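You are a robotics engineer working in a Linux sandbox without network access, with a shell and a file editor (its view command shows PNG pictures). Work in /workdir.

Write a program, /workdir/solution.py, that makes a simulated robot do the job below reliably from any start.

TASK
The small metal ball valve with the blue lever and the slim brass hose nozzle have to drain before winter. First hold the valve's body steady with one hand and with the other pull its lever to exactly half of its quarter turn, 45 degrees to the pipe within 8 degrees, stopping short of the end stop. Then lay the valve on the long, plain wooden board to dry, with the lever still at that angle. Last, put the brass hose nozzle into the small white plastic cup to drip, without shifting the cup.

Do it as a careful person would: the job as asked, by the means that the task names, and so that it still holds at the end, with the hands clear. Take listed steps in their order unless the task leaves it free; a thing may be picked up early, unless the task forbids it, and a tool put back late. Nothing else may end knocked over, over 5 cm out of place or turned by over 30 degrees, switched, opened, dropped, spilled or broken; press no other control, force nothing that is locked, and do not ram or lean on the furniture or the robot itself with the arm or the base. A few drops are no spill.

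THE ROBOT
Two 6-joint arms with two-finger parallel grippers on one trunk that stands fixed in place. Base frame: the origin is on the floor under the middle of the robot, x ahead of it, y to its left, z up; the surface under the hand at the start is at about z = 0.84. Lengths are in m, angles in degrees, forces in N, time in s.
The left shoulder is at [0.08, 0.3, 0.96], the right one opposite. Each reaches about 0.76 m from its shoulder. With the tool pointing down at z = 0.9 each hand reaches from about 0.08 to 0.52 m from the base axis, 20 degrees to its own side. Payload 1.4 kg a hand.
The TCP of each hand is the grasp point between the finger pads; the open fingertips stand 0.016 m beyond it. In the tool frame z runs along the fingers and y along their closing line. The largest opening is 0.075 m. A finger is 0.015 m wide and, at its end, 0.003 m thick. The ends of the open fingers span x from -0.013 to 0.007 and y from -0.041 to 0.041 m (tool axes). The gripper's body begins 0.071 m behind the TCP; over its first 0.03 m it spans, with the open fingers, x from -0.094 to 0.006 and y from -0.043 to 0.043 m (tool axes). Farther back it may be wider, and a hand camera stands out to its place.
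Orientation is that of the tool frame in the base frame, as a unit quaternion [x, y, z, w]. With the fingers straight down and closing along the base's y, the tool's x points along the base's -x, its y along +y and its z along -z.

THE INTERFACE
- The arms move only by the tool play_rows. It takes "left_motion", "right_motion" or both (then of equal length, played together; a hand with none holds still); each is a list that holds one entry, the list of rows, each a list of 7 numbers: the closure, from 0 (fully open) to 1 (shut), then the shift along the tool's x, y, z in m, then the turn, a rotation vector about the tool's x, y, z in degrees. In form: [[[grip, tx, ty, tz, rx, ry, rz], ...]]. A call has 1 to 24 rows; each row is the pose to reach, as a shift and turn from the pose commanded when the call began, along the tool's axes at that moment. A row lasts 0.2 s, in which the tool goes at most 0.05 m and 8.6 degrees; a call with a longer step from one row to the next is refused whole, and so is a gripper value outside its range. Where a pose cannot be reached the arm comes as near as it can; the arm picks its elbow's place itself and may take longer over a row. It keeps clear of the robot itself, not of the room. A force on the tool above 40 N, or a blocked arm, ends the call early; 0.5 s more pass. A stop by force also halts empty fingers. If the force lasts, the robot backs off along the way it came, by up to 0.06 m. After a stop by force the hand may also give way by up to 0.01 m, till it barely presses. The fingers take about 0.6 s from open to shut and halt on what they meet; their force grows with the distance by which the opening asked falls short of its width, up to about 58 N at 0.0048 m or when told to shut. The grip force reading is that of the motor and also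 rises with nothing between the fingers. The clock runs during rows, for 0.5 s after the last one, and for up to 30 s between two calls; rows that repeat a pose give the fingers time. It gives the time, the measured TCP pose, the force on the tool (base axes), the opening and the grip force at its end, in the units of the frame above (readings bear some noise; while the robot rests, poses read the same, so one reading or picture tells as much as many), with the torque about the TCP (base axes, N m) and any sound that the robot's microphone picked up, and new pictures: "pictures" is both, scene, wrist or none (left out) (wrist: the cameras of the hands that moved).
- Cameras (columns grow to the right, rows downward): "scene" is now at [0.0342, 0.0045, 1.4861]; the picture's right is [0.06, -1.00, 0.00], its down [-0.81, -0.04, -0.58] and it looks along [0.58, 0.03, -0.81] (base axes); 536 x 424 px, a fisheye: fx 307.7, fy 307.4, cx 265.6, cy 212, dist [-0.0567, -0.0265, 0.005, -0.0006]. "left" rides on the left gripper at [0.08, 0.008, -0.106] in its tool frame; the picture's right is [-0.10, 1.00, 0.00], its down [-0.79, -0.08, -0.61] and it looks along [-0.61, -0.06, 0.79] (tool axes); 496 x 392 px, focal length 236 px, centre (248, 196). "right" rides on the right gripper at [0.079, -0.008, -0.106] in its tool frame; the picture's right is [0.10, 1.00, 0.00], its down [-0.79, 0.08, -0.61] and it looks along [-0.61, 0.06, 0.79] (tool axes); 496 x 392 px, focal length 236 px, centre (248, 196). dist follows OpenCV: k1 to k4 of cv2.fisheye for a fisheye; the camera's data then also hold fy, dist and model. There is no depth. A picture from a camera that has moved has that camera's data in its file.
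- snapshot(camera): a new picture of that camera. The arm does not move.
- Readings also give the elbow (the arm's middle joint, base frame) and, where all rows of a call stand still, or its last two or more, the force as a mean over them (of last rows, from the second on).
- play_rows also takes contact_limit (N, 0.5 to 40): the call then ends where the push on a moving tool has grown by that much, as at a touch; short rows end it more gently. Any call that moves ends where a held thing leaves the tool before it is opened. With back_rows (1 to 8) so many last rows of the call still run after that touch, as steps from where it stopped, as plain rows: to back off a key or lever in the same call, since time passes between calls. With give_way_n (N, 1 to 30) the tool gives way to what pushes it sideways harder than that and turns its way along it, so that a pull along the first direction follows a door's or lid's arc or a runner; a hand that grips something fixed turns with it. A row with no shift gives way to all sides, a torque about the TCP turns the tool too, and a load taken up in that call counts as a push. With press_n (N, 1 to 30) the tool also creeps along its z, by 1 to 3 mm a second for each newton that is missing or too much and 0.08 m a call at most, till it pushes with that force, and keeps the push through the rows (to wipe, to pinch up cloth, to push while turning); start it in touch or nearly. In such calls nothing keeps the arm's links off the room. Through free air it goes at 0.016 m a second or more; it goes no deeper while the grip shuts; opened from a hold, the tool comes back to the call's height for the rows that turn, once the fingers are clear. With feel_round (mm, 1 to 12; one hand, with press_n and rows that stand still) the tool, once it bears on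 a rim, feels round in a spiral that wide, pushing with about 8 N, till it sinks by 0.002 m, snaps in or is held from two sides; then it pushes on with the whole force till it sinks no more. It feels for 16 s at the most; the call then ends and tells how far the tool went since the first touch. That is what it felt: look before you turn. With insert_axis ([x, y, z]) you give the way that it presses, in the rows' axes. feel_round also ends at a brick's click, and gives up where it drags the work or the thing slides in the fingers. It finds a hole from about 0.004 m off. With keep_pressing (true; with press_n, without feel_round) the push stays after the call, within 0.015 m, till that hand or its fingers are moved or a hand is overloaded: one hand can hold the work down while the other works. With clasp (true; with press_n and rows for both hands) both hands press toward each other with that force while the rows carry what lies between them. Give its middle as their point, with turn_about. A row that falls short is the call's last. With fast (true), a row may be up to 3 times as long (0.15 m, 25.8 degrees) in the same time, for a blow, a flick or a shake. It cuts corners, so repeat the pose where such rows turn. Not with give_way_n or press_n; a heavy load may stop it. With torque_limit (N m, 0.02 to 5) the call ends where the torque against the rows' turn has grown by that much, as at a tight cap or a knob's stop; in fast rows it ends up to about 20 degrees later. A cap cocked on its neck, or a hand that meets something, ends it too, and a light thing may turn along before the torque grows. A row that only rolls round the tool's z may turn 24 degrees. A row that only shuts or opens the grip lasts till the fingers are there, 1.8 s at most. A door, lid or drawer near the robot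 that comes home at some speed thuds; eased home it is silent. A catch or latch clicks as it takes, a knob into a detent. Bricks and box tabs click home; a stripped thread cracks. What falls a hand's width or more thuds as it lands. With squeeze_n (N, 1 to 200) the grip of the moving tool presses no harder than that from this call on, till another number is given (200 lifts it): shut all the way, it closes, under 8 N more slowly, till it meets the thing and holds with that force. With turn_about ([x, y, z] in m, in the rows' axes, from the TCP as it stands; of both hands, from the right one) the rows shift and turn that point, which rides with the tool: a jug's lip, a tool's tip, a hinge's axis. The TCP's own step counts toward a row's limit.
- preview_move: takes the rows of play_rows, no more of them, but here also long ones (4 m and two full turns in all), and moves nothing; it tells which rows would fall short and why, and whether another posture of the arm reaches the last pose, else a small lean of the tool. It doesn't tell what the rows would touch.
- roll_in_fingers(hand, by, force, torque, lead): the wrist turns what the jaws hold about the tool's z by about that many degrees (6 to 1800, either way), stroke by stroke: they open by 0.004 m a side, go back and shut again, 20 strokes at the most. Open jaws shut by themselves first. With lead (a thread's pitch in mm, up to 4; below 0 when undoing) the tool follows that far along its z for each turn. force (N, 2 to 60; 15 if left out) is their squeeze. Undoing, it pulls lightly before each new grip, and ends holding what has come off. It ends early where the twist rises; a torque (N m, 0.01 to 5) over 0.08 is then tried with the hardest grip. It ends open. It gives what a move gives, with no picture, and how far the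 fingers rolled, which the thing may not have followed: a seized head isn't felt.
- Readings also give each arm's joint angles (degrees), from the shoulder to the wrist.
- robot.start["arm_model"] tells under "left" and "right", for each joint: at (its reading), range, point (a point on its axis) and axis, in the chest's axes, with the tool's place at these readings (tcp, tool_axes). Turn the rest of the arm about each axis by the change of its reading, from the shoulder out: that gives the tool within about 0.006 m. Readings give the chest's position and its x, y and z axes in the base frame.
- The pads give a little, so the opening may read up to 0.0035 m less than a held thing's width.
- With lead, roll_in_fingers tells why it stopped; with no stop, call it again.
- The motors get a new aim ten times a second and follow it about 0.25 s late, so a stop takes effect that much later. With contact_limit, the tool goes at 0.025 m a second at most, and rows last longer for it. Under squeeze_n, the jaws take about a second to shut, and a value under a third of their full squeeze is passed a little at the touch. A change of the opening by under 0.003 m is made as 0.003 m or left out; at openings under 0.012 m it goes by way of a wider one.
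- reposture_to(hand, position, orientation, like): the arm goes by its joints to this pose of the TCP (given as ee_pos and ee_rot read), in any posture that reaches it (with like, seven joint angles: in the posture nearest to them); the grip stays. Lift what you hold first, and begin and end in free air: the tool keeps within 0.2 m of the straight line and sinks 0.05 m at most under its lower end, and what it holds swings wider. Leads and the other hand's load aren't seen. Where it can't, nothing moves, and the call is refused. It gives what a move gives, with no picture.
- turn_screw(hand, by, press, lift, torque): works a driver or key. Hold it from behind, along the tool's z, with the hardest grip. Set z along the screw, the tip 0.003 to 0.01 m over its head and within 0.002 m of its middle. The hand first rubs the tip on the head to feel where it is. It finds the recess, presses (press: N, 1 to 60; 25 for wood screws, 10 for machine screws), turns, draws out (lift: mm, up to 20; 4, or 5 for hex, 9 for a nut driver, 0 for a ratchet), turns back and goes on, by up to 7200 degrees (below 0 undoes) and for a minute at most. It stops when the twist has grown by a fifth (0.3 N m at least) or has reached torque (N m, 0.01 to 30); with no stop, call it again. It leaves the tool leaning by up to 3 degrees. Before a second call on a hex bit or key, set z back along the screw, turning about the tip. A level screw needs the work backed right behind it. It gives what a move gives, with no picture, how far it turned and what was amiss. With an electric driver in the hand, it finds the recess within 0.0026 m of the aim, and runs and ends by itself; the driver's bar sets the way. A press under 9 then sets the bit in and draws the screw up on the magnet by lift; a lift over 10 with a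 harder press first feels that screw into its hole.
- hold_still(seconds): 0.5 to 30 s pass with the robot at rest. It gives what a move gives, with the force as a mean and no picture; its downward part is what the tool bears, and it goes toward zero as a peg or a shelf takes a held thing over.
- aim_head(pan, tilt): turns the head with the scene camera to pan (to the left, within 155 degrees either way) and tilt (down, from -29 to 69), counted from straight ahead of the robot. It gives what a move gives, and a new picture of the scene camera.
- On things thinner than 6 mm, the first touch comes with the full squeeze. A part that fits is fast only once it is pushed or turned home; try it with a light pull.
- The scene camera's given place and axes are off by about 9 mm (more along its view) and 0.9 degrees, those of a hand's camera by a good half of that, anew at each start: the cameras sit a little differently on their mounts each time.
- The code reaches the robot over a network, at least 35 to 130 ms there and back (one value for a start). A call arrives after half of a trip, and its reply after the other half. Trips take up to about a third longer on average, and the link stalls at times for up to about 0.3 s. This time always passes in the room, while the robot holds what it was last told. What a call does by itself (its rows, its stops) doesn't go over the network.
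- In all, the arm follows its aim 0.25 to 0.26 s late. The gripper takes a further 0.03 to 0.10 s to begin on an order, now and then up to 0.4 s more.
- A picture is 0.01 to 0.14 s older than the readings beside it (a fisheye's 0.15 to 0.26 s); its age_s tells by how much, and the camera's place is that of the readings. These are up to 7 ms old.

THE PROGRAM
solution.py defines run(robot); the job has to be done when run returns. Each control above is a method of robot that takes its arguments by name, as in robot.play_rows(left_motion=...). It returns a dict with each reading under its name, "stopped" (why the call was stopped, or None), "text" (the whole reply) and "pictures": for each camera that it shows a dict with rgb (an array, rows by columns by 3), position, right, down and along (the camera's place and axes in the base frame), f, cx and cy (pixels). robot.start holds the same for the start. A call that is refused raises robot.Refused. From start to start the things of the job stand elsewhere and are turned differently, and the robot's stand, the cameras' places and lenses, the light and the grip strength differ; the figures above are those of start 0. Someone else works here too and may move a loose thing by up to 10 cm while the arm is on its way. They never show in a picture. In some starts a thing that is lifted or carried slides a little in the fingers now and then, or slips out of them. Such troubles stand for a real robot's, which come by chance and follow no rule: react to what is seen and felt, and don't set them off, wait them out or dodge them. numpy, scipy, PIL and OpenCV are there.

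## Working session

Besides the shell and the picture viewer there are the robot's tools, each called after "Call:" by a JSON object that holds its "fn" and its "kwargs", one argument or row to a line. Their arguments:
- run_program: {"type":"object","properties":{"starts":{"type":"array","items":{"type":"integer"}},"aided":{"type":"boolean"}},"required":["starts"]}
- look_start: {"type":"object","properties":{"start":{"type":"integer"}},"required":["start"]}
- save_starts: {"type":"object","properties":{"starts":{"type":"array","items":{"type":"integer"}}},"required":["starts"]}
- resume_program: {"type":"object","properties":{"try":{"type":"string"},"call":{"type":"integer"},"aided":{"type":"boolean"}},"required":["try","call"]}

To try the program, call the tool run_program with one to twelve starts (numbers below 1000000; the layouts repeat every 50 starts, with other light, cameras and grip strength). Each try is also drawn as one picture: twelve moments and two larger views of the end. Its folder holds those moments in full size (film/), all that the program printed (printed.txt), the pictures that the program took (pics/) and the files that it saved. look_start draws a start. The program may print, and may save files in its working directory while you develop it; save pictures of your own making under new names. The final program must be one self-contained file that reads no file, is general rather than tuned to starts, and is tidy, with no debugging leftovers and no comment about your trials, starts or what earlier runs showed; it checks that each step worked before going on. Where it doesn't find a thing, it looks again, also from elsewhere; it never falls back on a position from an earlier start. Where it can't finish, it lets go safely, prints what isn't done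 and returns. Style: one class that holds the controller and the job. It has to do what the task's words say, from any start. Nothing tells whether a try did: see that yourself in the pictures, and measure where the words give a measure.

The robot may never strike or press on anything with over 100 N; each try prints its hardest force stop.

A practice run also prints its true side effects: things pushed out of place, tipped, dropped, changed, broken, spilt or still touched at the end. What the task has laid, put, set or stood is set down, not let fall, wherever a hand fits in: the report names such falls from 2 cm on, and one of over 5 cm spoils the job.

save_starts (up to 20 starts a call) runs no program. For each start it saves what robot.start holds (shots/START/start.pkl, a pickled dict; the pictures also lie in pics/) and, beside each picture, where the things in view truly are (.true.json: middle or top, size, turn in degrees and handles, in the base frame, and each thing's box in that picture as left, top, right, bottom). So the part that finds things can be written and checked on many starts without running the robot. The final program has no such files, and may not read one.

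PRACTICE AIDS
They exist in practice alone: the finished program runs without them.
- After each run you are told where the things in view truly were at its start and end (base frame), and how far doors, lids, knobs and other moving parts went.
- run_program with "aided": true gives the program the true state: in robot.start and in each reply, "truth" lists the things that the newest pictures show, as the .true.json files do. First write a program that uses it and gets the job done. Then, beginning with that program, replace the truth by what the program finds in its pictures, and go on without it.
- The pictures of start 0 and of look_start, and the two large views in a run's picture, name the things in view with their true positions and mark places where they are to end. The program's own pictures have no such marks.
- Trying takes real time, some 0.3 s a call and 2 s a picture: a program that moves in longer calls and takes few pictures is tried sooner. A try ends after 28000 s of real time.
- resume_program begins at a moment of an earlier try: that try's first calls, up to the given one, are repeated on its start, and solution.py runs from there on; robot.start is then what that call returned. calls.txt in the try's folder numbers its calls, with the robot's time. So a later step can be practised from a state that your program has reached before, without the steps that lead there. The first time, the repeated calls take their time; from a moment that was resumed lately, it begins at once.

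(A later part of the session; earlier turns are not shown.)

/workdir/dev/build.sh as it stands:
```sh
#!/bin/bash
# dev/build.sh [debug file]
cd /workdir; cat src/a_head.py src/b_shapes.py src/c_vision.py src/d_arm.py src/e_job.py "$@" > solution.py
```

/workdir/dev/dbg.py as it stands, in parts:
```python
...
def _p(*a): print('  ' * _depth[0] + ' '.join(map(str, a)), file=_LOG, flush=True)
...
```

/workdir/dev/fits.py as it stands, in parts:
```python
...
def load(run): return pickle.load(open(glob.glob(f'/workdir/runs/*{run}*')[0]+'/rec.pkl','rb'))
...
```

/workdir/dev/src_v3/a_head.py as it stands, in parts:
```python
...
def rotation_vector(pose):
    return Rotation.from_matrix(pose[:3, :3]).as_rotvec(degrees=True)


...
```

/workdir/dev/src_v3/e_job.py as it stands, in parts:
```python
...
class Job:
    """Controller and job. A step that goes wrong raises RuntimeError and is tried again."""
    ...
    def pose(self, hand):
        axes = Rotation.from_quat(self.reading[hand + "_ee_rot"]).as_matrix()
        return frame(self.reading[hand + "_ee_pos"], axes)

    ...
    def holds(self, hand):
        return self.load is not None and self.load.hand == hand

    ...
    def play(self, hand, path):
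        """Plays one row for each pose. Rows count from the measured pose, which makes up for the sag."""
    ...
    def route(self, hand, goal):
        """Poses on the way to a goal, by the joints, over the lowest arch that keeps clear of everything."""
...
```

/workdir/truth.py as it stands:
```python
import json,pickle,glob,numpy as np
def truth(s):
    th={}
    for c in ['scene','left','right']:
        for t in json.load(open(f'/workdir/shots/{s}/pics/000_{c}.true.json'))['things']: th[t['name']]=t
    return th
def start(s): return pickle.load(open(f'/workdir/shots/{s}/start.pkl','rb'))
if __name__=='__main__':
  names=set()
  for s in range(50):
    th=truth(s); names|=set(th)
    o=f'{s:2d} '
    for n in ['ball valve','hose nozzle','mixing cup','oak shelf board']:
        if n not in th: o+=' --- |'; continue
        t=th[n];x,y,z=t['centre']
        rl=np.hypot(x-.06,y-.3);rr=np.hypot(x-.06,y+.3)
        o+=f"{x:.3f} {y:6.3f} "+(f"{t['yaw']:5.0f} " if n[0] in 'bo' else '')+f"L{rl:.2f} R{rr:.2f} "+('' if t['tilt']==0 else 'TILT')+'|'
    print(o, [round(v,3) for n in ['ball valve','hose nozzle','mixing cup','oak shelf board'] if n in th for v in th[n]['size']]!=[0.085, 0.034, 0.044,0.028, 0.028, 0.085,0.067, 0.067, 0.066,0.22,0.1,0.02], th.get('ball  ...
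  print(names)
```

View /workdir/pics/m.png

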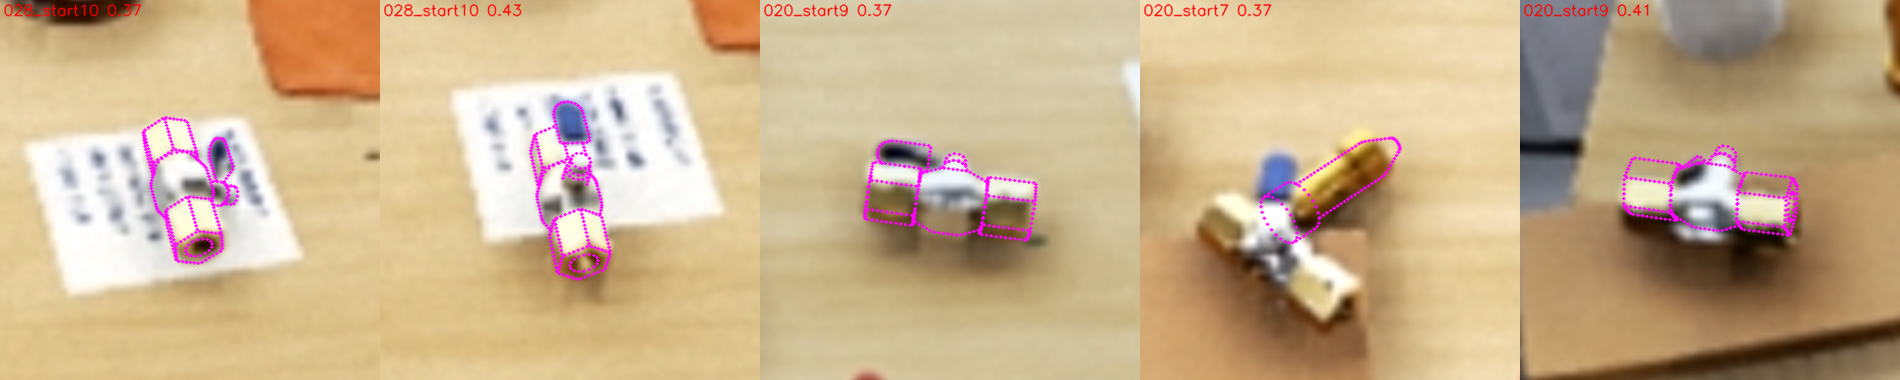

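```bash
cd /workdir && cat > dev/drop.py <<'EOF'


# ======== practice: drop each load once, early in the carry ========
_DROP = dict(valve=1, nozzle=1)
_rng = np.random.default_rng()
_travel = Job.travel
def _travel2(self, hand, goal):
    if self.holds(hand) and _DROP.get(self.load.name) and 'recover' not in _STACK:
        _DROP[self.load.name] -= 1
        path = self.route(hand, goal); k = min(len(path), _rng.integers(1, 7))
        origin = self.pose(hand); steps = inv(origin) @ path[:k + 2]
        rows = [[1.0 if i < k - 1 else 0.3, *s[:3, 3].tolist(), *rotation_vector(s).tolist()] for i, s in enumerate(steps)]
        _p('~ DROP at row %d' % k)
        self.reading = self.robot.play_rows(**{hand + '_motion': [rows]})
        self.reading = self.robot.play_rows(**{hand + '_motion': [[[0.3, 0, 0, 0, 0, 0, 0]] * 3]})
        self.play(hand, np.array([self.pose(hand)] * 4))
    return _travel(self, hand, goal)
Job.travel = _travel2
EOF
dev/build.sh dev/dbg.py dev/drop.py; python3 truth.py 2>/dev/null | head -60
```

```text
 0 0.577 -0.099   -89 L0.65 R0.55 |0.578  0.022 L0.59 R0.61 |0.571  0.130 L0.54 R0.67 |0.432 -0.077  -127 L0.53 R0.43 | False [0.84, 0.884]
 1 0.617 -0.078    20 L0.67 R0.60 |0.709  0.034 L0.70 R0.73 |0.610  0.083 L0.59 R0.67 |0.456  0.076    62 L0.45 R0.55 | False [0.84, 0.884]
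 2 0.536 -0.154  -141 L0.66 R0.50 |0.595  0.069 L0.58 R0.65 |0.696  0.148 L0.65 R0.78 |0.470  0.064   -77 L0.47 R0.55 | False [0.84, 0.884]
 3 0.552 -0.052     2 L0.60 R0.55 |0.510  0.132 L0.48 R0.62 |0.569  0.242 L0.51 R0.74 |0.400  0.153    74 L0.37 R0.57 | False [0.84, 0.884]
 4 0.545 -0.069    50 L0.61 R0.54 |0.738 -0.109 L0.79 R0.70 |0.620  0.061 L0.61 R0.67 |0.428  0.065  -172 L0.44 R0.52 | False [0.84, 0.884]
 5 0.455 -0.019  -112 L0.51 R0.48 |0.627  0.151 L0.59 R0.72 |0.533  0.230 L0.48 R0.71 |0.410  0.208   -86 L0.36 R0.62 | False [0.84, 0.884]
 6 0.455 -0.150  -105 L0.60 R0.42 |0.609 -0.082 L0.67 R0.59 |0.638  0.050 L0.63 R0.68 |0.430  0.002   166 L0.48 R0.48 | False [0.84, 0.884]
 7 0.590 -0.078  -145 L0.65 R0.57 |0.577  0.022 L0.59 R0.61 |0.572  0.205 L0.52 R0.72 |0.442  0.145    94 L0.41 R0.59 | False [0.84, 0.884]
 8 0.655 -0.067  -112 L0.70 R0.64 |0.630  0.136 L0.59 R0.72 |0.623  0.046 L0.62 R0.66 |0.475  0.099    98 L0.46 R0.58 | False [0.84, 0.884]
 9 0.495 -0.063    94 L0.57 R0.50 |0.591  0.060 L0.58 R0.64 |0.637  0.173 L0.59 R0.75 |0.454  0.144   105 L0.42 R0.59 | False [0.84, 0.884]
10 0.528 -0.040    81 L0.58 R0.54 |0.702  0.117 L0.67 R0.77 |0.621  0.075 L0.60 R0.67 |0.453  0.141   -71 L0.42 R0.59 | False [0.84, 0.884]
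11 0.532 -0.087   101 L0.61 R0.52 |0.633  0.078 L0.61 R0.69 |0.527  0.153 L0.49 R0.65 |0.370  0.074   -86 L0.38 R0.49 | False [0.84, 0.884]
12 0.587 -0.053   -49 L0.63 R0.58 |0.637  0.022 L0.64 R0.66 |0.628  0.172 L0.58 R0.74 |0.458  0.151    97 L0.42 R0.60 | False [0.84, 0.884]
13 0.678  0.009   -97 L0.68 R0.69 |0.713  0.083 L0.69 R0.76 |0.700  0.194 L0.65 R0.81 |0.464  0.101   136 L0.45 R0.57 | False [0.84, 0.884]
14 0.594 -0.086   120 L0.66 R0.58 |0.622  0.004 L0.64 R0.64 |0.568  0.202 L0.52 R0.71 |0.498  0.093  -178 L0.48 R0.59 | False [0.84, 0.884]
15 0.521 -0.153  -142 L0.65 R0.48 |0.570  0.051 L0.57 R0.62 |0.580  0.125 L0.55 R0.67 |0.434  0.108   -72 L0.42 R0.55 | False [0.84, 0.884]
16 0.584 -0.123   177 L0.67 R0.55 |0.644  0.000 L0.66 R0.66 |0.601  0.095 L0.58 R0.67 |0.460  0.033   -90 L0.48 R0.52 | False [0.84, 0.884]
17 0.580 -0.082   -53 L0.65 R0.56 |0.667  0.040 L0.66 R0.70 |0.578  0.188 L0.53 R0.71 |0.385  0.046    78 L0.41 R0.47 | False [0.84, 0.884]
18 0.613 -0.140    94 L0.71 R0.58 |0.693  0.114 L0.66 R0.76 |0.573  0.118 L0.54 R0.66 |0.479 -0.077  -102 L0.56 R0.47 | False [0.84, 0.884]
19 0.500 -0.101   -78 L0.60 R0.48 |0.566 -0.060 L0.62 R0.56 |0.560  0.140 L0.52 R0.67 |0.464  0.041  -178 L0.48 R0.53 | False [0.84, 0.884]
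20 0.513 -0.108    55 L0.61 R0.49 |0.664 -0.053 L0.70 R0.65 |0.621  0.173 L0.58 R0.73 |0.471  0.032  -173 L0.49 R0.53 | False [0.84, 0.884]
21 0.567  0.005   -29 L0.59 R0.59 |0.636  0.079 L0.62 R0.69 |0.606  0.226 L0.55 R0.76 |0.417  0.184    27 L0.38 R0.60 | False [0.84, 0.884]
22 0.645 -0.135   -68 L0.73 R0.61 |0.617 -0.055 L0.66 R0.61 |0.698  0.000 L0.71 R0.71 |0.494  0.078    27 L0.49 R0.58 | False [0.84, 0.884]
23 0.550 -0.150  -159 L0.67 R0.51 |0.611 -0.015 L0.63 R0.62 |0.609  0.119 L0.58 R0.69 |0.427  0.020   -99 L0.46 R0.49 | False [0.84, 0.884]
24 0.545  0.035   -33 L0.55 R0.59 |0.666 -0.060 L0.70 R0.65 |0.616  0.183 L0.57 R0.74 |0.421  0.080   -90 L0.42 R0.52 | False [0.84, 0.884]
25 0.573 -0.068   104 L0.63 R0.56 |0.734  0.093 L0.71 R0.78 |0.701  0.194 L0.65 R0.81 |0.478  0.094   176 L0.47 R0.57 | False [0.84, 0.884]
26 0.586 -0.125    42 L0.68 R0.55 |0.531  0.053 L0.53 R0.59 |0.591  0.145 L0.55 R0.69 |0.408  0.076   -83 L0.41 R0.51 | False [0.84, 0.884]
27 0.538 -0.153  -157 L0.66 R0.50 |0.654 -0.090 L0.71 R0.63 |0.561  0.027 L0.57 R0.60 |0.439  0.047    86 L0.46 R0.51 | False [0.84, 0.884]
28 0.476 -0.166   -33 L0.62 R0.44 |0.574  0.050 L0.57 R0.62 |0.643  0.166 L0.60 R0.75 |0.452  0.073    73 L0.45 R0.54 | False [0.84, 0.884]
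29 0.508 -0.209   156 L0.68 R0.46 |0.554 -0.031 L0.59 R0.56 |0.570  0.136 L0.54 R0.67 |0.441  0.054    97 L0.45 R0.52 | False [0.84, 0.884]
30 0.522 -0.177   -82 L0.66 R0.48 |0.628 -0.090 L0.69 R0.61 |0.639  0.158 L0.60 R0.74 |0.427  0.034    99 L0.45 R0.50 | False [0.84, 0.884]
31 0.466 -0.101    23 L0.57 R0.45 |0.618  0.109 L0.59 R0.69 |0.520  0.130 L0.49 R0.63 |0.410  0.076   -90 L0.42 R0.51 | False [0.84, 0.884]
32 0.500 -0.073   -30 L0.58 R0.50 |0.630  0.086 L0.61 R0.69 |0.596  0.014 L0.61 R0.62 |0.443  0.107    78 L0.43 R0.56 | False [0.84, 0.884]
33 0.531 -0.193   -91 L0.68 R0.48 |0.680 -0.095 L0.74 R0.65 |0.606  0.091 L0.58 R0.67 |0.377 -0.029    64 L0.46 R0.42 | False [0.84, 0.884]
34 0.547 -0.124  -179 L0.65 R0.52 |0.626  0.072 L0.61 R0.68 |0.552  0.113 L0.53 R0.64 |0.378  0.049  -142 L0.41 R0.47 | False [0.84, 0.884]
35 0.651 -0.061   172 L0.69 R0.64 |0.550  0.155 L0.51 R0.67 |0.611  0.233 L0.56 R0.77 |0.409  0.092   122 L0.41 R0.52 | False [0.84, 0.884]
36 0.531 -0.087   107 L0.61 R0.52 |0.617  0.042 L0.61 R0.65 |0.656  0.200 L0.60 R0.78 |0.453  0.113   112 L0.44 R0.57 | False [0.84, 0.884]
37 0.578 -0.148  -160 L0.68 R0.54 |0.618  0.007 L0.63 R0.64 |0.590  0.079 L0.57 R0.65 |0.389  0.030  -106 L0.43 R0.47 | False [0.84, 0.884]
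38 0.466 -0.137  -105 L0.60 R0.44 |0.514  0.038 L0.52 R0.57 |0.511  0.110 L0.49 R0.61 |0.369  0.080   -90 L0.38 R0.49 | False [0.84, 0.884]
39 0.575 -0.036    55 L0.61 R0.58 |0.541  0.054 L0.54 R0.60 |0.555  0.255 L0.50 R0.74 |0.442  0.031   -88 L0.47 R0.51 | False [0.84, 0.884]
40 0.540 -0.118  -122 L0.64 R0.51 |0.712 -0.109 L0.77 R0.68 |0.673  0.141 L0.63 R0.76 |0.493  0.090   -77 L0.48 R0.58 | False [0.84, 0.884]
41 0.532 -0.140  -147 L0.65 R0.50 |0.615  0.016 L0.62 R0.64 |0.665  0.105 L0.64 R0.73 |0.460  0.050   -90 L0.47 R0.53 | False [0.84, 0.884]
42 0.580 -0.068   -87 L0.64 R0.57 |0.661 -0.002 L0.67 R0.67 |0.582  0.045 L0.58 R0.63 |0.392  0.008    74 L0.44 R0.45 | False [0.84, 0.884]
43 0.559 -0.123  -154 L0.65 R0.53 |0.626 -0.012 L0.65 R0.64 |0.654  0.144 L0.61 R0.74 |0.436 -0.008   -83 L0.49 R0.48 | False [0.84, 0.884]
44 0.521 -0.114  -126 L0.62 R0.50 |0.594 -0.074 L0.65 R0.58 |0.602  0.149 L0.56 R0.70 |0.473  0.014   179 L0.50 R0.52 | False [0.84, 0.884]
45 0.569 -0.073   -84 L0.63 R0.56 |0.626 -0.067 L0.67 R0.61 |0.589  0.128 L0.56 R0.68 |0.454  0.022    95 L0.48 R0.51 | False [0.84, 0.884]
46 0.462 -0.059   122 L0.54 R0.47 |0.682  0.043 L0.67 R0.71 |0.622  0.167 L0.58 R0.73 |0.416  0.142  -148 L0.39 R0.57 | False [0.84, 0.884]
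47 0.574 -0.163    11 L0.69 R0.53 |0.586 -0.108 L0.67 R0.56 |0.456  0.165 L0.42 R0.61 |0.444 -0.074    88 L0.54 R0.45 | False [0.84, 0.884]
48 0.619 -0.191   -68 L0.74 R0.57 |0.690 -0.027 L0.71 R0.69 |0.600  0.141 L0.56 R0.70 |0.490 -0.040    99 L0.55 R0.50 | False [0.84, 0.884]
49 0.608 -0.088    64 L0.67 R0.59 |0.594  0.059 L0.59 R0.64 |0.586  0.184 L0.54 R0.71 |0.392 -0.031   -93 L0.47 R0.43 | False [0.84, 0.884]
{'oak shelf board', 'ball valve', 'ball valve lever', 'trailer hubcap', 'wheel cloth', 'tin of paste wax', 'waxing brush', 'mixing cup', 'sanding block', 'hose nozzle', 'chore list', 'spray bottle trigger', 'spray bottle'}
```

Call:
{"fn": "run_program", "kwargs": {
  "starts": [11,12,15,16],
  "aided": true
}}

```text
start 11: the program ran to its end; ended at 238 s after 102 calls; force stops 0; side effects: spare ball valve was dropped, not set down; ball valve was let fall 8 cm into its place; picture: runs/029_start11/film.png
truly, at the start (base frame, m): ball valve middle [0.532, -0.087, 0.862], turned 101.0 degrees; ball valve lever middle [0.529, -0.072, 0.888], turned to 0.0 degrees (shut 90.0, open 0.0); oak shelf board middle [0.37, 0.074, 0.85], turned -86.0 degrees; hose nozzle middle [0.633, 0.078, 0.882], turned 52.0 degrees; mixing cup middle [0.527, 0.153, 0.873], turned 117.0 degrees; chore list middle [0.535, -0.33, 0.84], its own corners [[0.584, -0.256, 0.84], [0.474, -0.265, 0.84], [0.486, -0.405, 0.84], [0.596, -0.395, 0.84]], 100% lying open; trailer hubcap middle [0.44, -0.6, 0.853], turned -90.0 degrees; tin of paste wax middle [0.73, -0.31, 0.853], turned 90.0 degrees; wheel cloth middle [0.677, -0.497, 0.843], its own corners [[0.746, -0.572, 0.844], [0.749, -0.433, 0.843], [0.611, -0.425, 0.845], [0.608, -0.564, 0.843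]], 100% lying open; sanding block middle [0.74, -0.15, 0.855], turned 90.0 degrees; waxing brush middle [0.72, 0.111, 0.882], turned 90.0 degrees
truly, at the end (base frame, m): ball valve middle [0.557, -0.078, 0.856], turned 68.0 degrees; ball valve lever middle [0.585, -0.074, 0.849], turned to -0.0 degrees (shut 90.0, open 0.0); oak shelf board middle [0.37, 0.074, 0.85], turned -86.0 degrees; hose nozzle middle [0.633, 0.078, 0.882], turned 52.0 degrees; mixing cup middle [0.527, 0.153, 0.873], turned 117.0 degrees; chore list middle [0.535, -0.33, 0.84], its own corners [[0.584, -0.256, 0.84], [0.474, -0.265, 0.84], [0.486, -0.405, 0.84], [0.596, -0.395, 0.84]], 100% lying open; trailer hubcap middle [0.44, -0.6, 0.853], turned -90.0 degrees; wheel cloth middle [0.677, -0.497, 0.843], its own corners [[0.746, -0.572, 0.844], [0.749, -0.433, 0.843], [0.611, -0.425, 0.845], [0.608, -0.564, 0.843]], 100% lying open; tin of paste wax middle [0.73, -0.31, 0.853], turned 90.0 degrees
truly, parts that move: ball valve lever turns from 90 (shut) to 0 (open) degrees: 0 at the start, 0 to 0 on the way, -0 at the end
Not done: setting the lever and laying the valve on the board; putting the nozzle into the cup (the valve is not where it was).

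start 12: the program ran to its end; ended at 653 s after 349 calls; force stops 0; side effects: none; picture: runs/029_start12/film.png
truly, at the start (base frame, m): ball valve middle [0.587, -0.053, 0.862], turned -49.0 degrees; ball valve lever middle [0.597, -0.064, 0.888], turned to 0.0 degrees (shut 90.0, open 0.0); oak shelf board middle [0.458, 0.151, 0.85], turned 97.0 degrees; hose nozzle middle [0.637, 0.022, 0.882], turned 42.0 degrees; mixing cup middle [0.628, 0.172, 0.873], turned 96.0 degrees; chore list middle [0.585, -0.28, 0.84], its own corners [[0.634, -0.206, 0.84], [0.524, -0.215, 0.84], [0.536, -0.355, 0.84], [0.646, -0.345, 0.84]], 100% lying open; trailer hubcap middle [0.49, -0.55, 0.853], turned -90.0 degrees; wheel cloth middle [0.727, -0.447, 0.843], its own corners [[0.796, -0.522, 0.844], [0.799, -0.383, 0.843], [0.661, -0.375, 0.845], [0.658, -0.514, 0.843]], 100% lying open; tin of paste wax middle [0.78, -0.26, 0.853], turned 90.0 degrees; waxing brush middle [0.77, 0.147, 0.882], turned 90.0 degrees; sanding block middle [0.79, -0.1, 0.855], turned 90.0 degrees
truly, at the end (base frame, m): ball valve middle [0.466, 0.161, 0.879], turned 62.0 degrees; oak shelf board middle [0.458, 0.151, 0.85], turned 97.0 degrees; hose nozzle middle [0.668, 0.116, 0.85], turned -32.0 degrees; mixing cup middle [0.628, 0.172, 0.873], turned 96.0 degrees; trailer hubcap middle [0.49, -0.55, 0.853], turned -90.0 degrees; chore list middle [0.585, -0.28, 0.84], its own corners [[0.634, -0.206, 0.84], [0.524, -0.215, 0.84], [0.536, -0.355, 0.84], [0.646, -0.345, 0.84]], 100% lying open; wheel cloth middle [0.727, -0.447, 0.843], its own corners [[0.796, -0.522, 0.844], [0.799, -0.383, 0.843], [0.661, -0.375, 0.845], [0.658, -0.514, 0.843]],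 100% lying open
truly, parts that move: ball valve lever turns from 90 (shut) to 0 (open) degrees: 0 at the start, 0 to 44.9 on the way, 44.8 at the end
Not done: putting the nozzle into the cup (the nozzle is not where it was).

start 15: the program ran to its end; ended at 444 s after 158 calls; force stops 0; side effects: spare ball valve on the floor; spare ball valve was dropped, not set down; picture: runs/029_start15/film.png
truly, at the start (base frame, m): ball valve middle [0.521, -0.153, 0.862], turned -142.0 degrees; ball valve lever middle [0.509, -0.162, 0.888], turned to 0.0 degrees (shut 90.0, open 0.0); oak shelf board middle [0.434, 0.108, 0.85], turned -72.0 degrees; hose nozzle middle [0.57, 0.051, 0.882], turned 71.0 degrees; mixing cup middle [0.58, 0.125, 0.873], turned -90.0 degrees; chore list middle [0.535, -0.28, 0.84], its own corners [[0.584, -0.206, 0.84], [0.474, -0.215, 0.84], [0.486, -0.355, 0.84], [0.596, -0.345, 0.84]], 100% lying open; trailer hubcap middle [0.44, -0.55, 0.853], turned -90.0 degrees; wheel cloth middle [0.677, -0.447, 0.843], its own corners [[0.746, -0.522, 0.844], [0.749, -0.383, 0.843], [0.611, -0.375, 0.845], [0.608, -0.514, 0.843]], 100% lying open; tin of paste wax middle [0.73, -0.26, 0.853], turned 90.0 degrees; sanding block middle [0.74, -0.1, 0.855], turned 90.0 degrees; waxing brush middle [0.72, 0.056, 0.882], turned 90.0 degrees
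truly, at the end (base frame, m): ball valve middle [0.366, -0.464, 0.019], turned -59.0 degrees; oak shelf board middle [0.434, 0.108, 0.85], turned -72.0 degrees; hose nozzle middle [0.57, 0.051, 0.882], turned 71.0 degrees; mixing cup middle [0.58, 0.125, 0.873], turned -90.0 degrees; trailer hubcap middle [0.44, -0.55, 0.853], turned -90.0 degrees; chore list middle [0.535, -0.28, 0.84], its own corners [[0.584, -0.206, 0.84], [0.474, -0.215, 0.84], [0.486, -0.355, 0.84], [0.596, -0.345, 0.84]], 100% lying open; wheel cloth middle [0.677, -0.447, 0.843], its own corners [[0.746, -0.522, 0.844], [0.749, -0.383, 0.843], [0.611, -0.375, 0.845], [0.608, -0.514, 0.843]], 100% lying open; tin of paste wax middle [0.73, -0.26, 0.853], turned 90.0 degrees
truly, parts that move: ball valve lever turns from 90 (shut) to 0 (open) degrees: 0 at the start, 0 to 0.9 on the way, 0.9 at the end
Not done: setting the lever and laying the valve on the board; putting the nozzle into the cup (the valve is not where it was).

start 16: the program ran to its end; ended at 399 s after 243 calls; force stops 0; side effects: none; picture: runs/029_start16/film.png
truly, at the start (base frame, m): ball valve middle [0.584, -0.123, 0.862], turned 177.0 degrees; ball valve lever middle [0.569, -0.122, 0.888], turned to 0.0 degrees (shut 90.0, open 0.0); oak shelf board middle [0.46, 0.033, 0.85], turned -90.0 degrees; hose nozzle middle [0.644, 0.0, 0.882], turned -67.0 degrees; mixing cup middle [0.601, 0.095, 0.873], turned -61.0 degrees; chore list middle [0.585, -0.28, 0.84], its own corners [[0.634, -0.206, 0.84], [0.524, -0.215, 0.84], [0.536, -0.355, 0.84], [0.646, -0.345, 0.84]], 100% lying open; trailer hubcap middle [0.49, -0.55, 0.853], turned -90.0 degrees; wheel cloth middle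 [0.727, -0.447, 0.843], its own corners [[0.796, -0.522, 0.844], [0.799, -0.383, 0.843], [0.661, -0.375, 0.845], [0.658, -0.514, 0.843]], 100% lying open; tin of paste wax middle [0.78, -0.26, 0.853], turned 90.0 degrees; sanding block middle [0.79, -0.1, 0.855], turned 90.0 degrees; waxing brush middle [0.77, 0.06, 0.882], turned 90.0 degrees
truly, at the end (base frame, m): ball valve middle [0.465, 0.011, 0.882], turned 88.0 degrees; ball valve lever middle [0.476, 0.021, 0.908], turned to 46.0 degrees (shut 90.0, open 0.0); oak shelf board middle [0.46, 0.033, 0.85], turned -90.0 degrees; hose nozzle middle [0.646, 0.082, 0.85], turned 4.0 degrees; mixing cup middle [0.599, 0.096, 0.873], turned -61.0 degrees; trailer hubcap middle [0.49, -0.55, 0.853], turned -90.0 degrees; chore list middle [0.585, -0.28, 0.84], its own corners [[0.634, -0.206, 0.84], [0.524, -0.215, 0.84], [0.536, -0.355, 0.84], [0.646, -0.345, 0.84]], 100% lying open; wheel cloth middle [0.727, -0.447, 0.843], its own corners [[0.796, -0.522, 0.844], [0.799, -0.383, 0.843], [0.661, -0.375, 0.845], [0.658, -0.514, 0.843]], 100% lying open
truly, parts that move: ball valve lever turns from 90 (shut) to 0 (open) degrees: 0 at the start, 0 to 46 on the way, 46 at the end
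Not done: putting the nozzle into the cup (the nozzle is not where it was).
```

```bash
cd /workdir; python3 dev/sum.py 029
```

```text
029_start11 Not done cup 0
   take:v,r,c0.22,o75,D h[-29 0 19|41 w26] ~~ DROP at row 6 
   !51 set_lever/present_valve: the valve slipped
   
   !69 pick/find: the valve is not where it was
   
   !86 pick/find: the valve is not where it was
   
   !103 pick/find: the valve is not where it was
   
   !120 pick/find: the valve is not where it was
   
   !137 pick/find: the valve is not where it was
   take:v,r,c0.85,o75,D ~joint 4 at its end  
   !169 pick/take: the valve is not where it was
   ~~ STOP stopped in row 7 (rig 
   !173 recover: a move was stopped: stopped in row 7 right hand: the arm was blocked hand on something outs
   
   !190 pick/find: the valve is not where it was
  
029_start12 Not done cup 0
   take:v,r,c1.52,o75,D h[-31 0 18|40 w26] ~~ DROP at row 1 
   !48 set_lever/present_valve: the valve slipped
   take:v,r,c0.58,o52,D h[-26 13 24|19 w25] ~joint 4 at its end  L1/0.0 L0/0.0 ~joint 4 at its end  L-1/0.0 
   !149 set_lever/present_valve: the left hand cannot follow the lever
   rel(z0.857 t95) take:v,r,c0.58,o52,D h[-31 8 21|19 w26] ~joint 4 at its end  L1/0.0 
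   !261 set_lever/present_valve: the left hand cannot follow the lever
   ~joint 4 at its end  L1/0.0 ~joint 4 at its end  L0/0.0 L2/0.0 L46/44.9 h[-29 8 21|22 w26] rel(z0.882 t59) take:n,l,c0.02,o75,D h[0 1 64|52 w16] ~~ DROP at row 2 
   !422 stand_nozzle: the nozzle slipped
   
   !442 pick/find: the nozzle is not where it was
   
   !462 pick/find: the nozzle is not where it was
   
   !482 pick/find: the nozzle is not where it was
   
   !502 pick/find: the nozzle is not where it was
   
   !522 pick/find: the nozzle is not where it was
   
   !542 pick/find: the nozzle is not where it was
   
   !562 pick/find: the nozzle is not where it was
  
029_start15 Not done cup 0
   take:v,r,c3.00,o75,- h[33 0 19|36 w26] ~~ DROP at row 5 ~~ heard: thud, thud 
   !49 drain_valve: the valve slipped
   
   !73 pick/find: the valve is not where it was
   
   !95 pick/find: the valve is not where it was
   
   !119 pick/find: the valve is not where it was
   
   !142 pick/find: the valve is not where it was
   
   !164 pick/find: the valve is not where it was
   
   !186 pick/find: the valve is not where it was
   
   !208 pick/find: the valve is not where it was
  
029_start16 Not done cup 2
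   take:v,r,c3.01,o75,- h[33 0 19|37 w26] ~~ DROP at row 1 
   !49 drain_valve: the valve slipped
   take:v,r,c3.03,o75,- h[32 0 19|29 w26] h[33 0 20|30 w26] rel(z0.864 t9) take:v,r,c0.13,o75,D h[-34 0 22|31 w26] L0/0.0 L46/46.0 h[-30 0 20|33 w26] rel(z0.884 t10) take:n,r,c0.73,o75,D ~~ STOP stopped in row 2 (rig 
   !229 pick/take/settle: a move was stopped: stopped in row 2 right hand: the arm was blocked; the commande
   ~~ STOP stopped in row 7 (rig 
   !233 recover: a move was stopped: stopped in row 7 right hand: the arm was blocked; the commanded pose is
   take:n,l,c0.88,o75,D h[14 -11 57|62 w14] ~~ DROP at row 2 
   !274 stand_nozzle: the nozzle slipped
   
   !294 pick/find: the nozzle is not where it was
   
   !314 pick/find: the nozzle is not where it was
   
   !334 pick/find: the nozzle is not where it was
   
   !354 pick/find: the nozzle is not where it was
   
   !374 pick/find: the nozzle is not where it was
   
   !394 pick/find: the nozzle is not where it was
  
```

```bash
cd /workdir && sed -n 40,70p runs/029_start11/log.txt | cut -c1-170; echo ...; sed -n 140,175p runs/029_start11/log.txt | cut -c1-170; echo; sed -n 410,443p runs/029_start12/log.txt | cut -c1-170; echo; sed -n 262,295p runs/029_start16/log.txt | cut -c1-170
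```

```text
      grip r 0.0258
         TRUE ball valve ([0.543, -0.088, 0.903], 85.0, 1)
         TRUE ball valve ([0.544, -0.088, 0.905], 85.0, 2)
      fit8 valve 0.54 [535 -93 850|87 4 10] d [2, -1, 14]
      hold [-29 0 19|180 41 179] 0.0258
  > set_lever t=37 #25
    > present_valve t=37 #25
      = choose_posture [523 40 960|100 -16 -79]
      ~ DROP at row 6
         TRUE ball valve ([0.556, -0.078, 0.856], 68.0, 102)
         TRUE ball valve ([0.557, -0.078, 0.856], 68.0, 105)
      ! drain_valve/set_lever/present_valve: RuntimeError('the valve slipped')
> recover t=43 #28
  grip r 0.04
  travel r [330 -360 1030|180 10 180] miss [3, 1, 3] clear 175 #32
> drain_valve t=54 #32
  > survey board valve nozzle cup t=54 #32
    fit9 board 0.62 [381 72 839|93 0 0] d [31, -8, -1]
    fit10 valve 0.16 [498 411 840|91 0 0] d [-12, 11, 0]
    fit11 valve 0.41 [549 -71 861|68 0 105] d [-26, 2, 0]
    fit12 nozzle 0.38 [644 77 840|0 0 0] d [-26, -83, 0]
    fit13 nozzle 0.06 [704 -431 856|0 82 179] d [-8, -31, 0]
    fit14 cup 0.55 [538 151 841|0 0 0] d [28, -9, 1]
  board[381 72 840|93 0 0] nozzle[644 77 840|0 0 0] cup[538 151 840|0 0 0] valve[549 -71 861|68 0 105]
  > pick valve t=55 #34
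    choose_grasp <valve right c0.95 o75 D [-31 9 19|-134 21 -89]>
    travel r [548 -170 948|-151 34 144] miss [-1, -6, 1] clear 73 #35
    fit15 valve 0.25 [588 -41 888|69 -1 106] d [39, 31, 22]
    fit16 valve 0.30 [591 -43 880|59 2 106] d [32, 28, 0]
    ! drain_valve/pick/find: RuntimeError('the valve is not where it was')
> recover t=70 #36
...
  travel r [330 -360 1030|180 10 180] miss [4, -1, 3] clear 175 #72
> drain_valve t=176 #72
  > survey board valve nozzle cup t=176 #72
    fit45 board 0.62 [381 73 839|93 0 0] d [31, -7, -1]
    fit46 valve 0.16 [497 412 840|91 0 0] d [-13, 12, 0]
    fit47 valve 0.40 [549 -71 861|68 0 105] d [-26, 2, 0]
    fit48 nozzle 0.38 [644 77 840|0 0 0] d [-27, -83, 0]
    fit49 cup 0.55 [538 151 841|0 0 0] d [28, -9, 1]
  board[381 73 840|93 0 0] nozzle[643 77 840|0 0 0] cup[538 151 840|0 0 0] valve[549 -71 861|68 0 105]
  > pick valve t=177 #74
    choose_grasp <valve right c0.95 o75 D [-31 9 19|-134 21 -89]>
    travel r [547 -170 948|-151 34 144] miss [-4, -8, 7] clear 80 #75
    fit50 valve 0.57 [515 -70 839|70 6 110] d [-34, 1, -28]
    = find [515 -70 839|70 6 110]
    head_error [0.025, 0.009, 0.0] [514 -71 861|70 0 105]
    choose_grasp <valve right c0.85 o75 D [-31 9 19|-133 14 -97]>
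    > take <valve right c0.85 o75 D [-31 9 19|-133 14 -97]> [515 -70 839|70 6 110] t=190 #76
      travel r [528 -144 892|-143 31 140] miss [-1, 1, -13] clear 1 #77
      fit51 valve 0.49 [526 -73 834|71 7 115] d [10, -2, -7]
      head_error [0.015, 0.011, 0.0] [524 -74 861|71 0 105]
      ~ right hand out of reach, approached as far as the arm can: row 2 (row 2: joint 4 at its end (1 is at the shoulder); short by 0.01 m and 1.0 degrees)
      ~ right hand out of reach, approached as far as the arm can: row 1 (row 1: joint 4 at its end (1 is at the shoulder); short by 0.008 m and 1.0 degrees)
      ~ right hand out of reach, approached as far as the arm can: row 1 (row 1: joint 4 at its end (1 is at the shoulder); short by 0.007 m and 1.0 degrees)
      ~ right hand out of reach, approached as far as the arm can: row 1 (row 1: joint 4 at its end (1 is at the shoulder); short by 0.006 m and 2.0 degrees)
      ~ right hand out of reach, approached as far as the arm can: row 1 (row 1: joint 4 at its end (1 is at the shoulder); short by 0.004 m and 1.0 degrees)
      ~ right hand out of reach, approached as far as the arm can: row 1 (row 1: joint 4 at its end (1 is at the shoulder); short by 0.007 m and 1.0 degrees)
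      ~ right hand out of reach, approached as far as the arm can: row 1 (row 1: joint 4 at its end (1 is at the shoulder); short by 0.006 m and 1.0 degrees)
      settle r [539 -128 854|-145 27 136] miss [18, -5, 35] clear 14 #86
      fit52 valve 0.04 [515 -76 826|71 7 115] d [-11, -3, -8]
      ! drain_valve/pick/take: RuntimeError('the valve is not where it was')
> recover t=199 #87
  grip r 0.0745
  ~ STOP stopped in row 7 (right hand): the arm was blocked (hand on something outside); the commanded pose is now the measured one
  ! recover: RuntimeError('a move was stopped: stopped in row 7 (right hand): the arm was blocked (hand on something outside); the commanded pose is now the measured one'
> recover t=204 #90
  grip r 0.075

      settle l [639 18 910|121 54 169] miss [1, -2, 2] clear 21 #264
      fit67 nozzle 0.77 [645 25 848|0 -5 4] d [0, 2, 1]
      head_error [0.01, -0.002, 0.0] [641 22 840|0 0 0]
      settle l [639 20 910|121 55 169] miss [0, 0, 2] clear 21 #269
         TRUE hose nozzle ([0.636, 0.021, 0.883], 42.0, 3)
      grip l 0.0164
         TRUE hose nozzle ([0.633, 0.022, 0.934], 42.0, 2)
      fit68 nozzle 0.77 [643 28 899|-1 -6 6] d [2, -1, -1]
      hold [0 1 64|134 52 -176] 0.0164
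  > stand_nozzle t=502 #272
    ~ DROP at row 2
       TRUE hose nozzle ([0.668, 0.116, 0.85], -32.0, 98)
    ! drain_nozzle/stand_nozzle: RuntimeError('the nozzle slipped')
> recover t=506 #275
  grip l 0.04
  travel l [330 360 1030|180 10 180] miss [-1, 3, 4] clear 176 #279
> drain_nozzle t=516 #279
  > nozzle_in_cup t=516 #279
    > survey cup t=516 #279
      fit69 cup 0.67 [636 173 841|0 0 0] d [-34, 13, 1]
    board[460 153 840|97 0 0] cup[636 173 840|0 0 0] valve[452 173 871|61 0 70]
  = nozzle_in_cup False
  > survey nozzle cup t=517 #281
    fit70 nozzle 0.19 [627 122 840|0 0 0] d [37, -38, 0]
    fit71 nozzle 0.45 [680 141 856|75 82 180] d [0, 21, 0]
    fit72 cup 0.67 [636 173 841|0 0 0] d [-34, 13, 1]
  board[460 153 840|97 0 0] cup[636 173 840|0 0 0] valve[452 173 871|61 0 70] nozzle[680 141 856|75 82 180]
  > pick nozzle t=518 #283
    choose_grasp <nozzle left c46.92 o75 - [-7 0 39|-27 22 -44]>
    travel l [632 163 938|115 50 180] miss [-1, 7, 4] clear 20 #284
    fit73 nozzle 0.05 [716 112 884|75 84 180] d [36, -30, 25]
    fit74 nozzle 0.06 [724 90 839|30 82 -179] d [17, -31, -11]
    ! drain_nozzle/pick/find: RuntimeError('the nozzle is not where it was')
> recover t=526 #285

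      fit46 nozzle 0.59 [655 -23 854|0 -4 0] d [10, -18, -8]
      head_error [-0.005, 0.024, 0.0] [652 -23 840|0 0 0]
      settle l [651 -24 917|135 63 174] miss [0, -1, -2] clear 8 #173
         TRUE hose nozzle ([0.642, -0.003, 0.883], -67.0, 3)
      grip l 0.0135
         TRUE hose nozzle ([0.637, -0.001, 0.911], -68.0, 3)
      fit47 nozzle 0.68 [636 -7 887|0 -2 5] d [-14, 12, 6]
      hold [14 -11 57|145 62 -174] 0.0135
  > stand_nozzle t=270 #176
    ~ DROP at row 2
       TRUE hose nozzle ([0.646, 0.082, 0.85], 4.0, 98)
       TRUE mixing cup ([0.599, 0.096, 0.873], -61.0, 0)
    ! drain_nozzle/stand_nozzle: RuntimeError('the nozzle slipped')
> recover t=274 #179
  grip l 0.04
  travel l [330 360 1030|180 10 180] miss [4, 3, 3] clear 175 #183
> drain_nozzle t=283 #183
  > nozzle_in_cup t=283 #183
    > survey cup t=283 #183
      fit48 cup 0.74 [620 74 841|0 0 0] d [30, -6, 1]
    board[477 11 840|90 0 0] cup[620 74 840|0 0 0] valve[484 -11 860|88 0 0]
  = nozzle_in_cup False
  > survey nozzle cup t=284 #185
    fit49 nozzle 0.35 [625 24 840|0 0 0] d [-45, 264, 0]
    fit50 nozzle 0.42 [614 27 856|-180 82 179] d [-14, 28, 0]
    fit51 cup 0.73 [620 74 841|0 0 0] d [30, -6, 1]
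  board[477 11 840|90 0 0] cup[620 74 840|0 0 0] valve[484 -11 860|88 0 0] nozzle[614 27 856|-179 82 -180]
  > pick nozzle t=286 #187
    choose_grasp <nozzle left c24.52 o75 - [-7 0 39|30 26 45]>
    travel l [607 65 944|141 45 -180] miss [-1, 3, 3] clear 24 #188
    fit52 nozzle 0.03 [648 4 885|-178 84 -179] d [34, -24, 26]
    fit53 nozzle 0.06 [651 20 856|0 -1 1] d [-5, -8, -2]
    ! drain_nozzle/pick/find: RuntimeError('the nozzle is not where it was')
> recover t=294 #189
```

```bash
cd /workdir && cat dev/full.py; python3 dev/fits.py 029_start11 11 15 16 50 51 029_start12 71 73 029_start16 50; cp pics/m.png pics/m1.png; python3 dev/full.py 029_start11 15 50 029_start12 73 029_start16 52
```

```text
# python3 dev/full.py run idx... -> whole pictures with the fit
import sys; sys.argv=sys.argv; exec(open('/workdir/dev/fits.py').read().split("if __name__")[0])
t=[]
for a in sys.argv[1:]:
    if '_' in a: R=load(a); run=a; continue
    r=R[int(a)]; p=pic(r); M=shape(r['name'],r['lever'] if r['name']=='valve' else 0)
    im=p['rgb'].copy(); im[...,1][~r['free']]//=2; im=np.ascontiguousarray(im)
    for q in outline(p,M,inv(p['pose'])@r['pose'])[1]: cv2.circle(im,(int(q[0]),int(q[1])),0,(255,0,255),-1)
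    if r['poses'] is not None:
        for q in outline(p,M,inv(p['pose'])@r['poses'][len(r['poses'])//2])[1]: cv2.circle(im,(int(q[0]),int(q[1])),0,(0,255,0),-1)
    im=cv2.resize(im,(536,424)); cv2.putText(im,f"{run} {a} {r['score']:.2f}",(3,15),0,.5,(255,0,0),1,16); t.append(im[...,::-1])
sheet(t,3)
```

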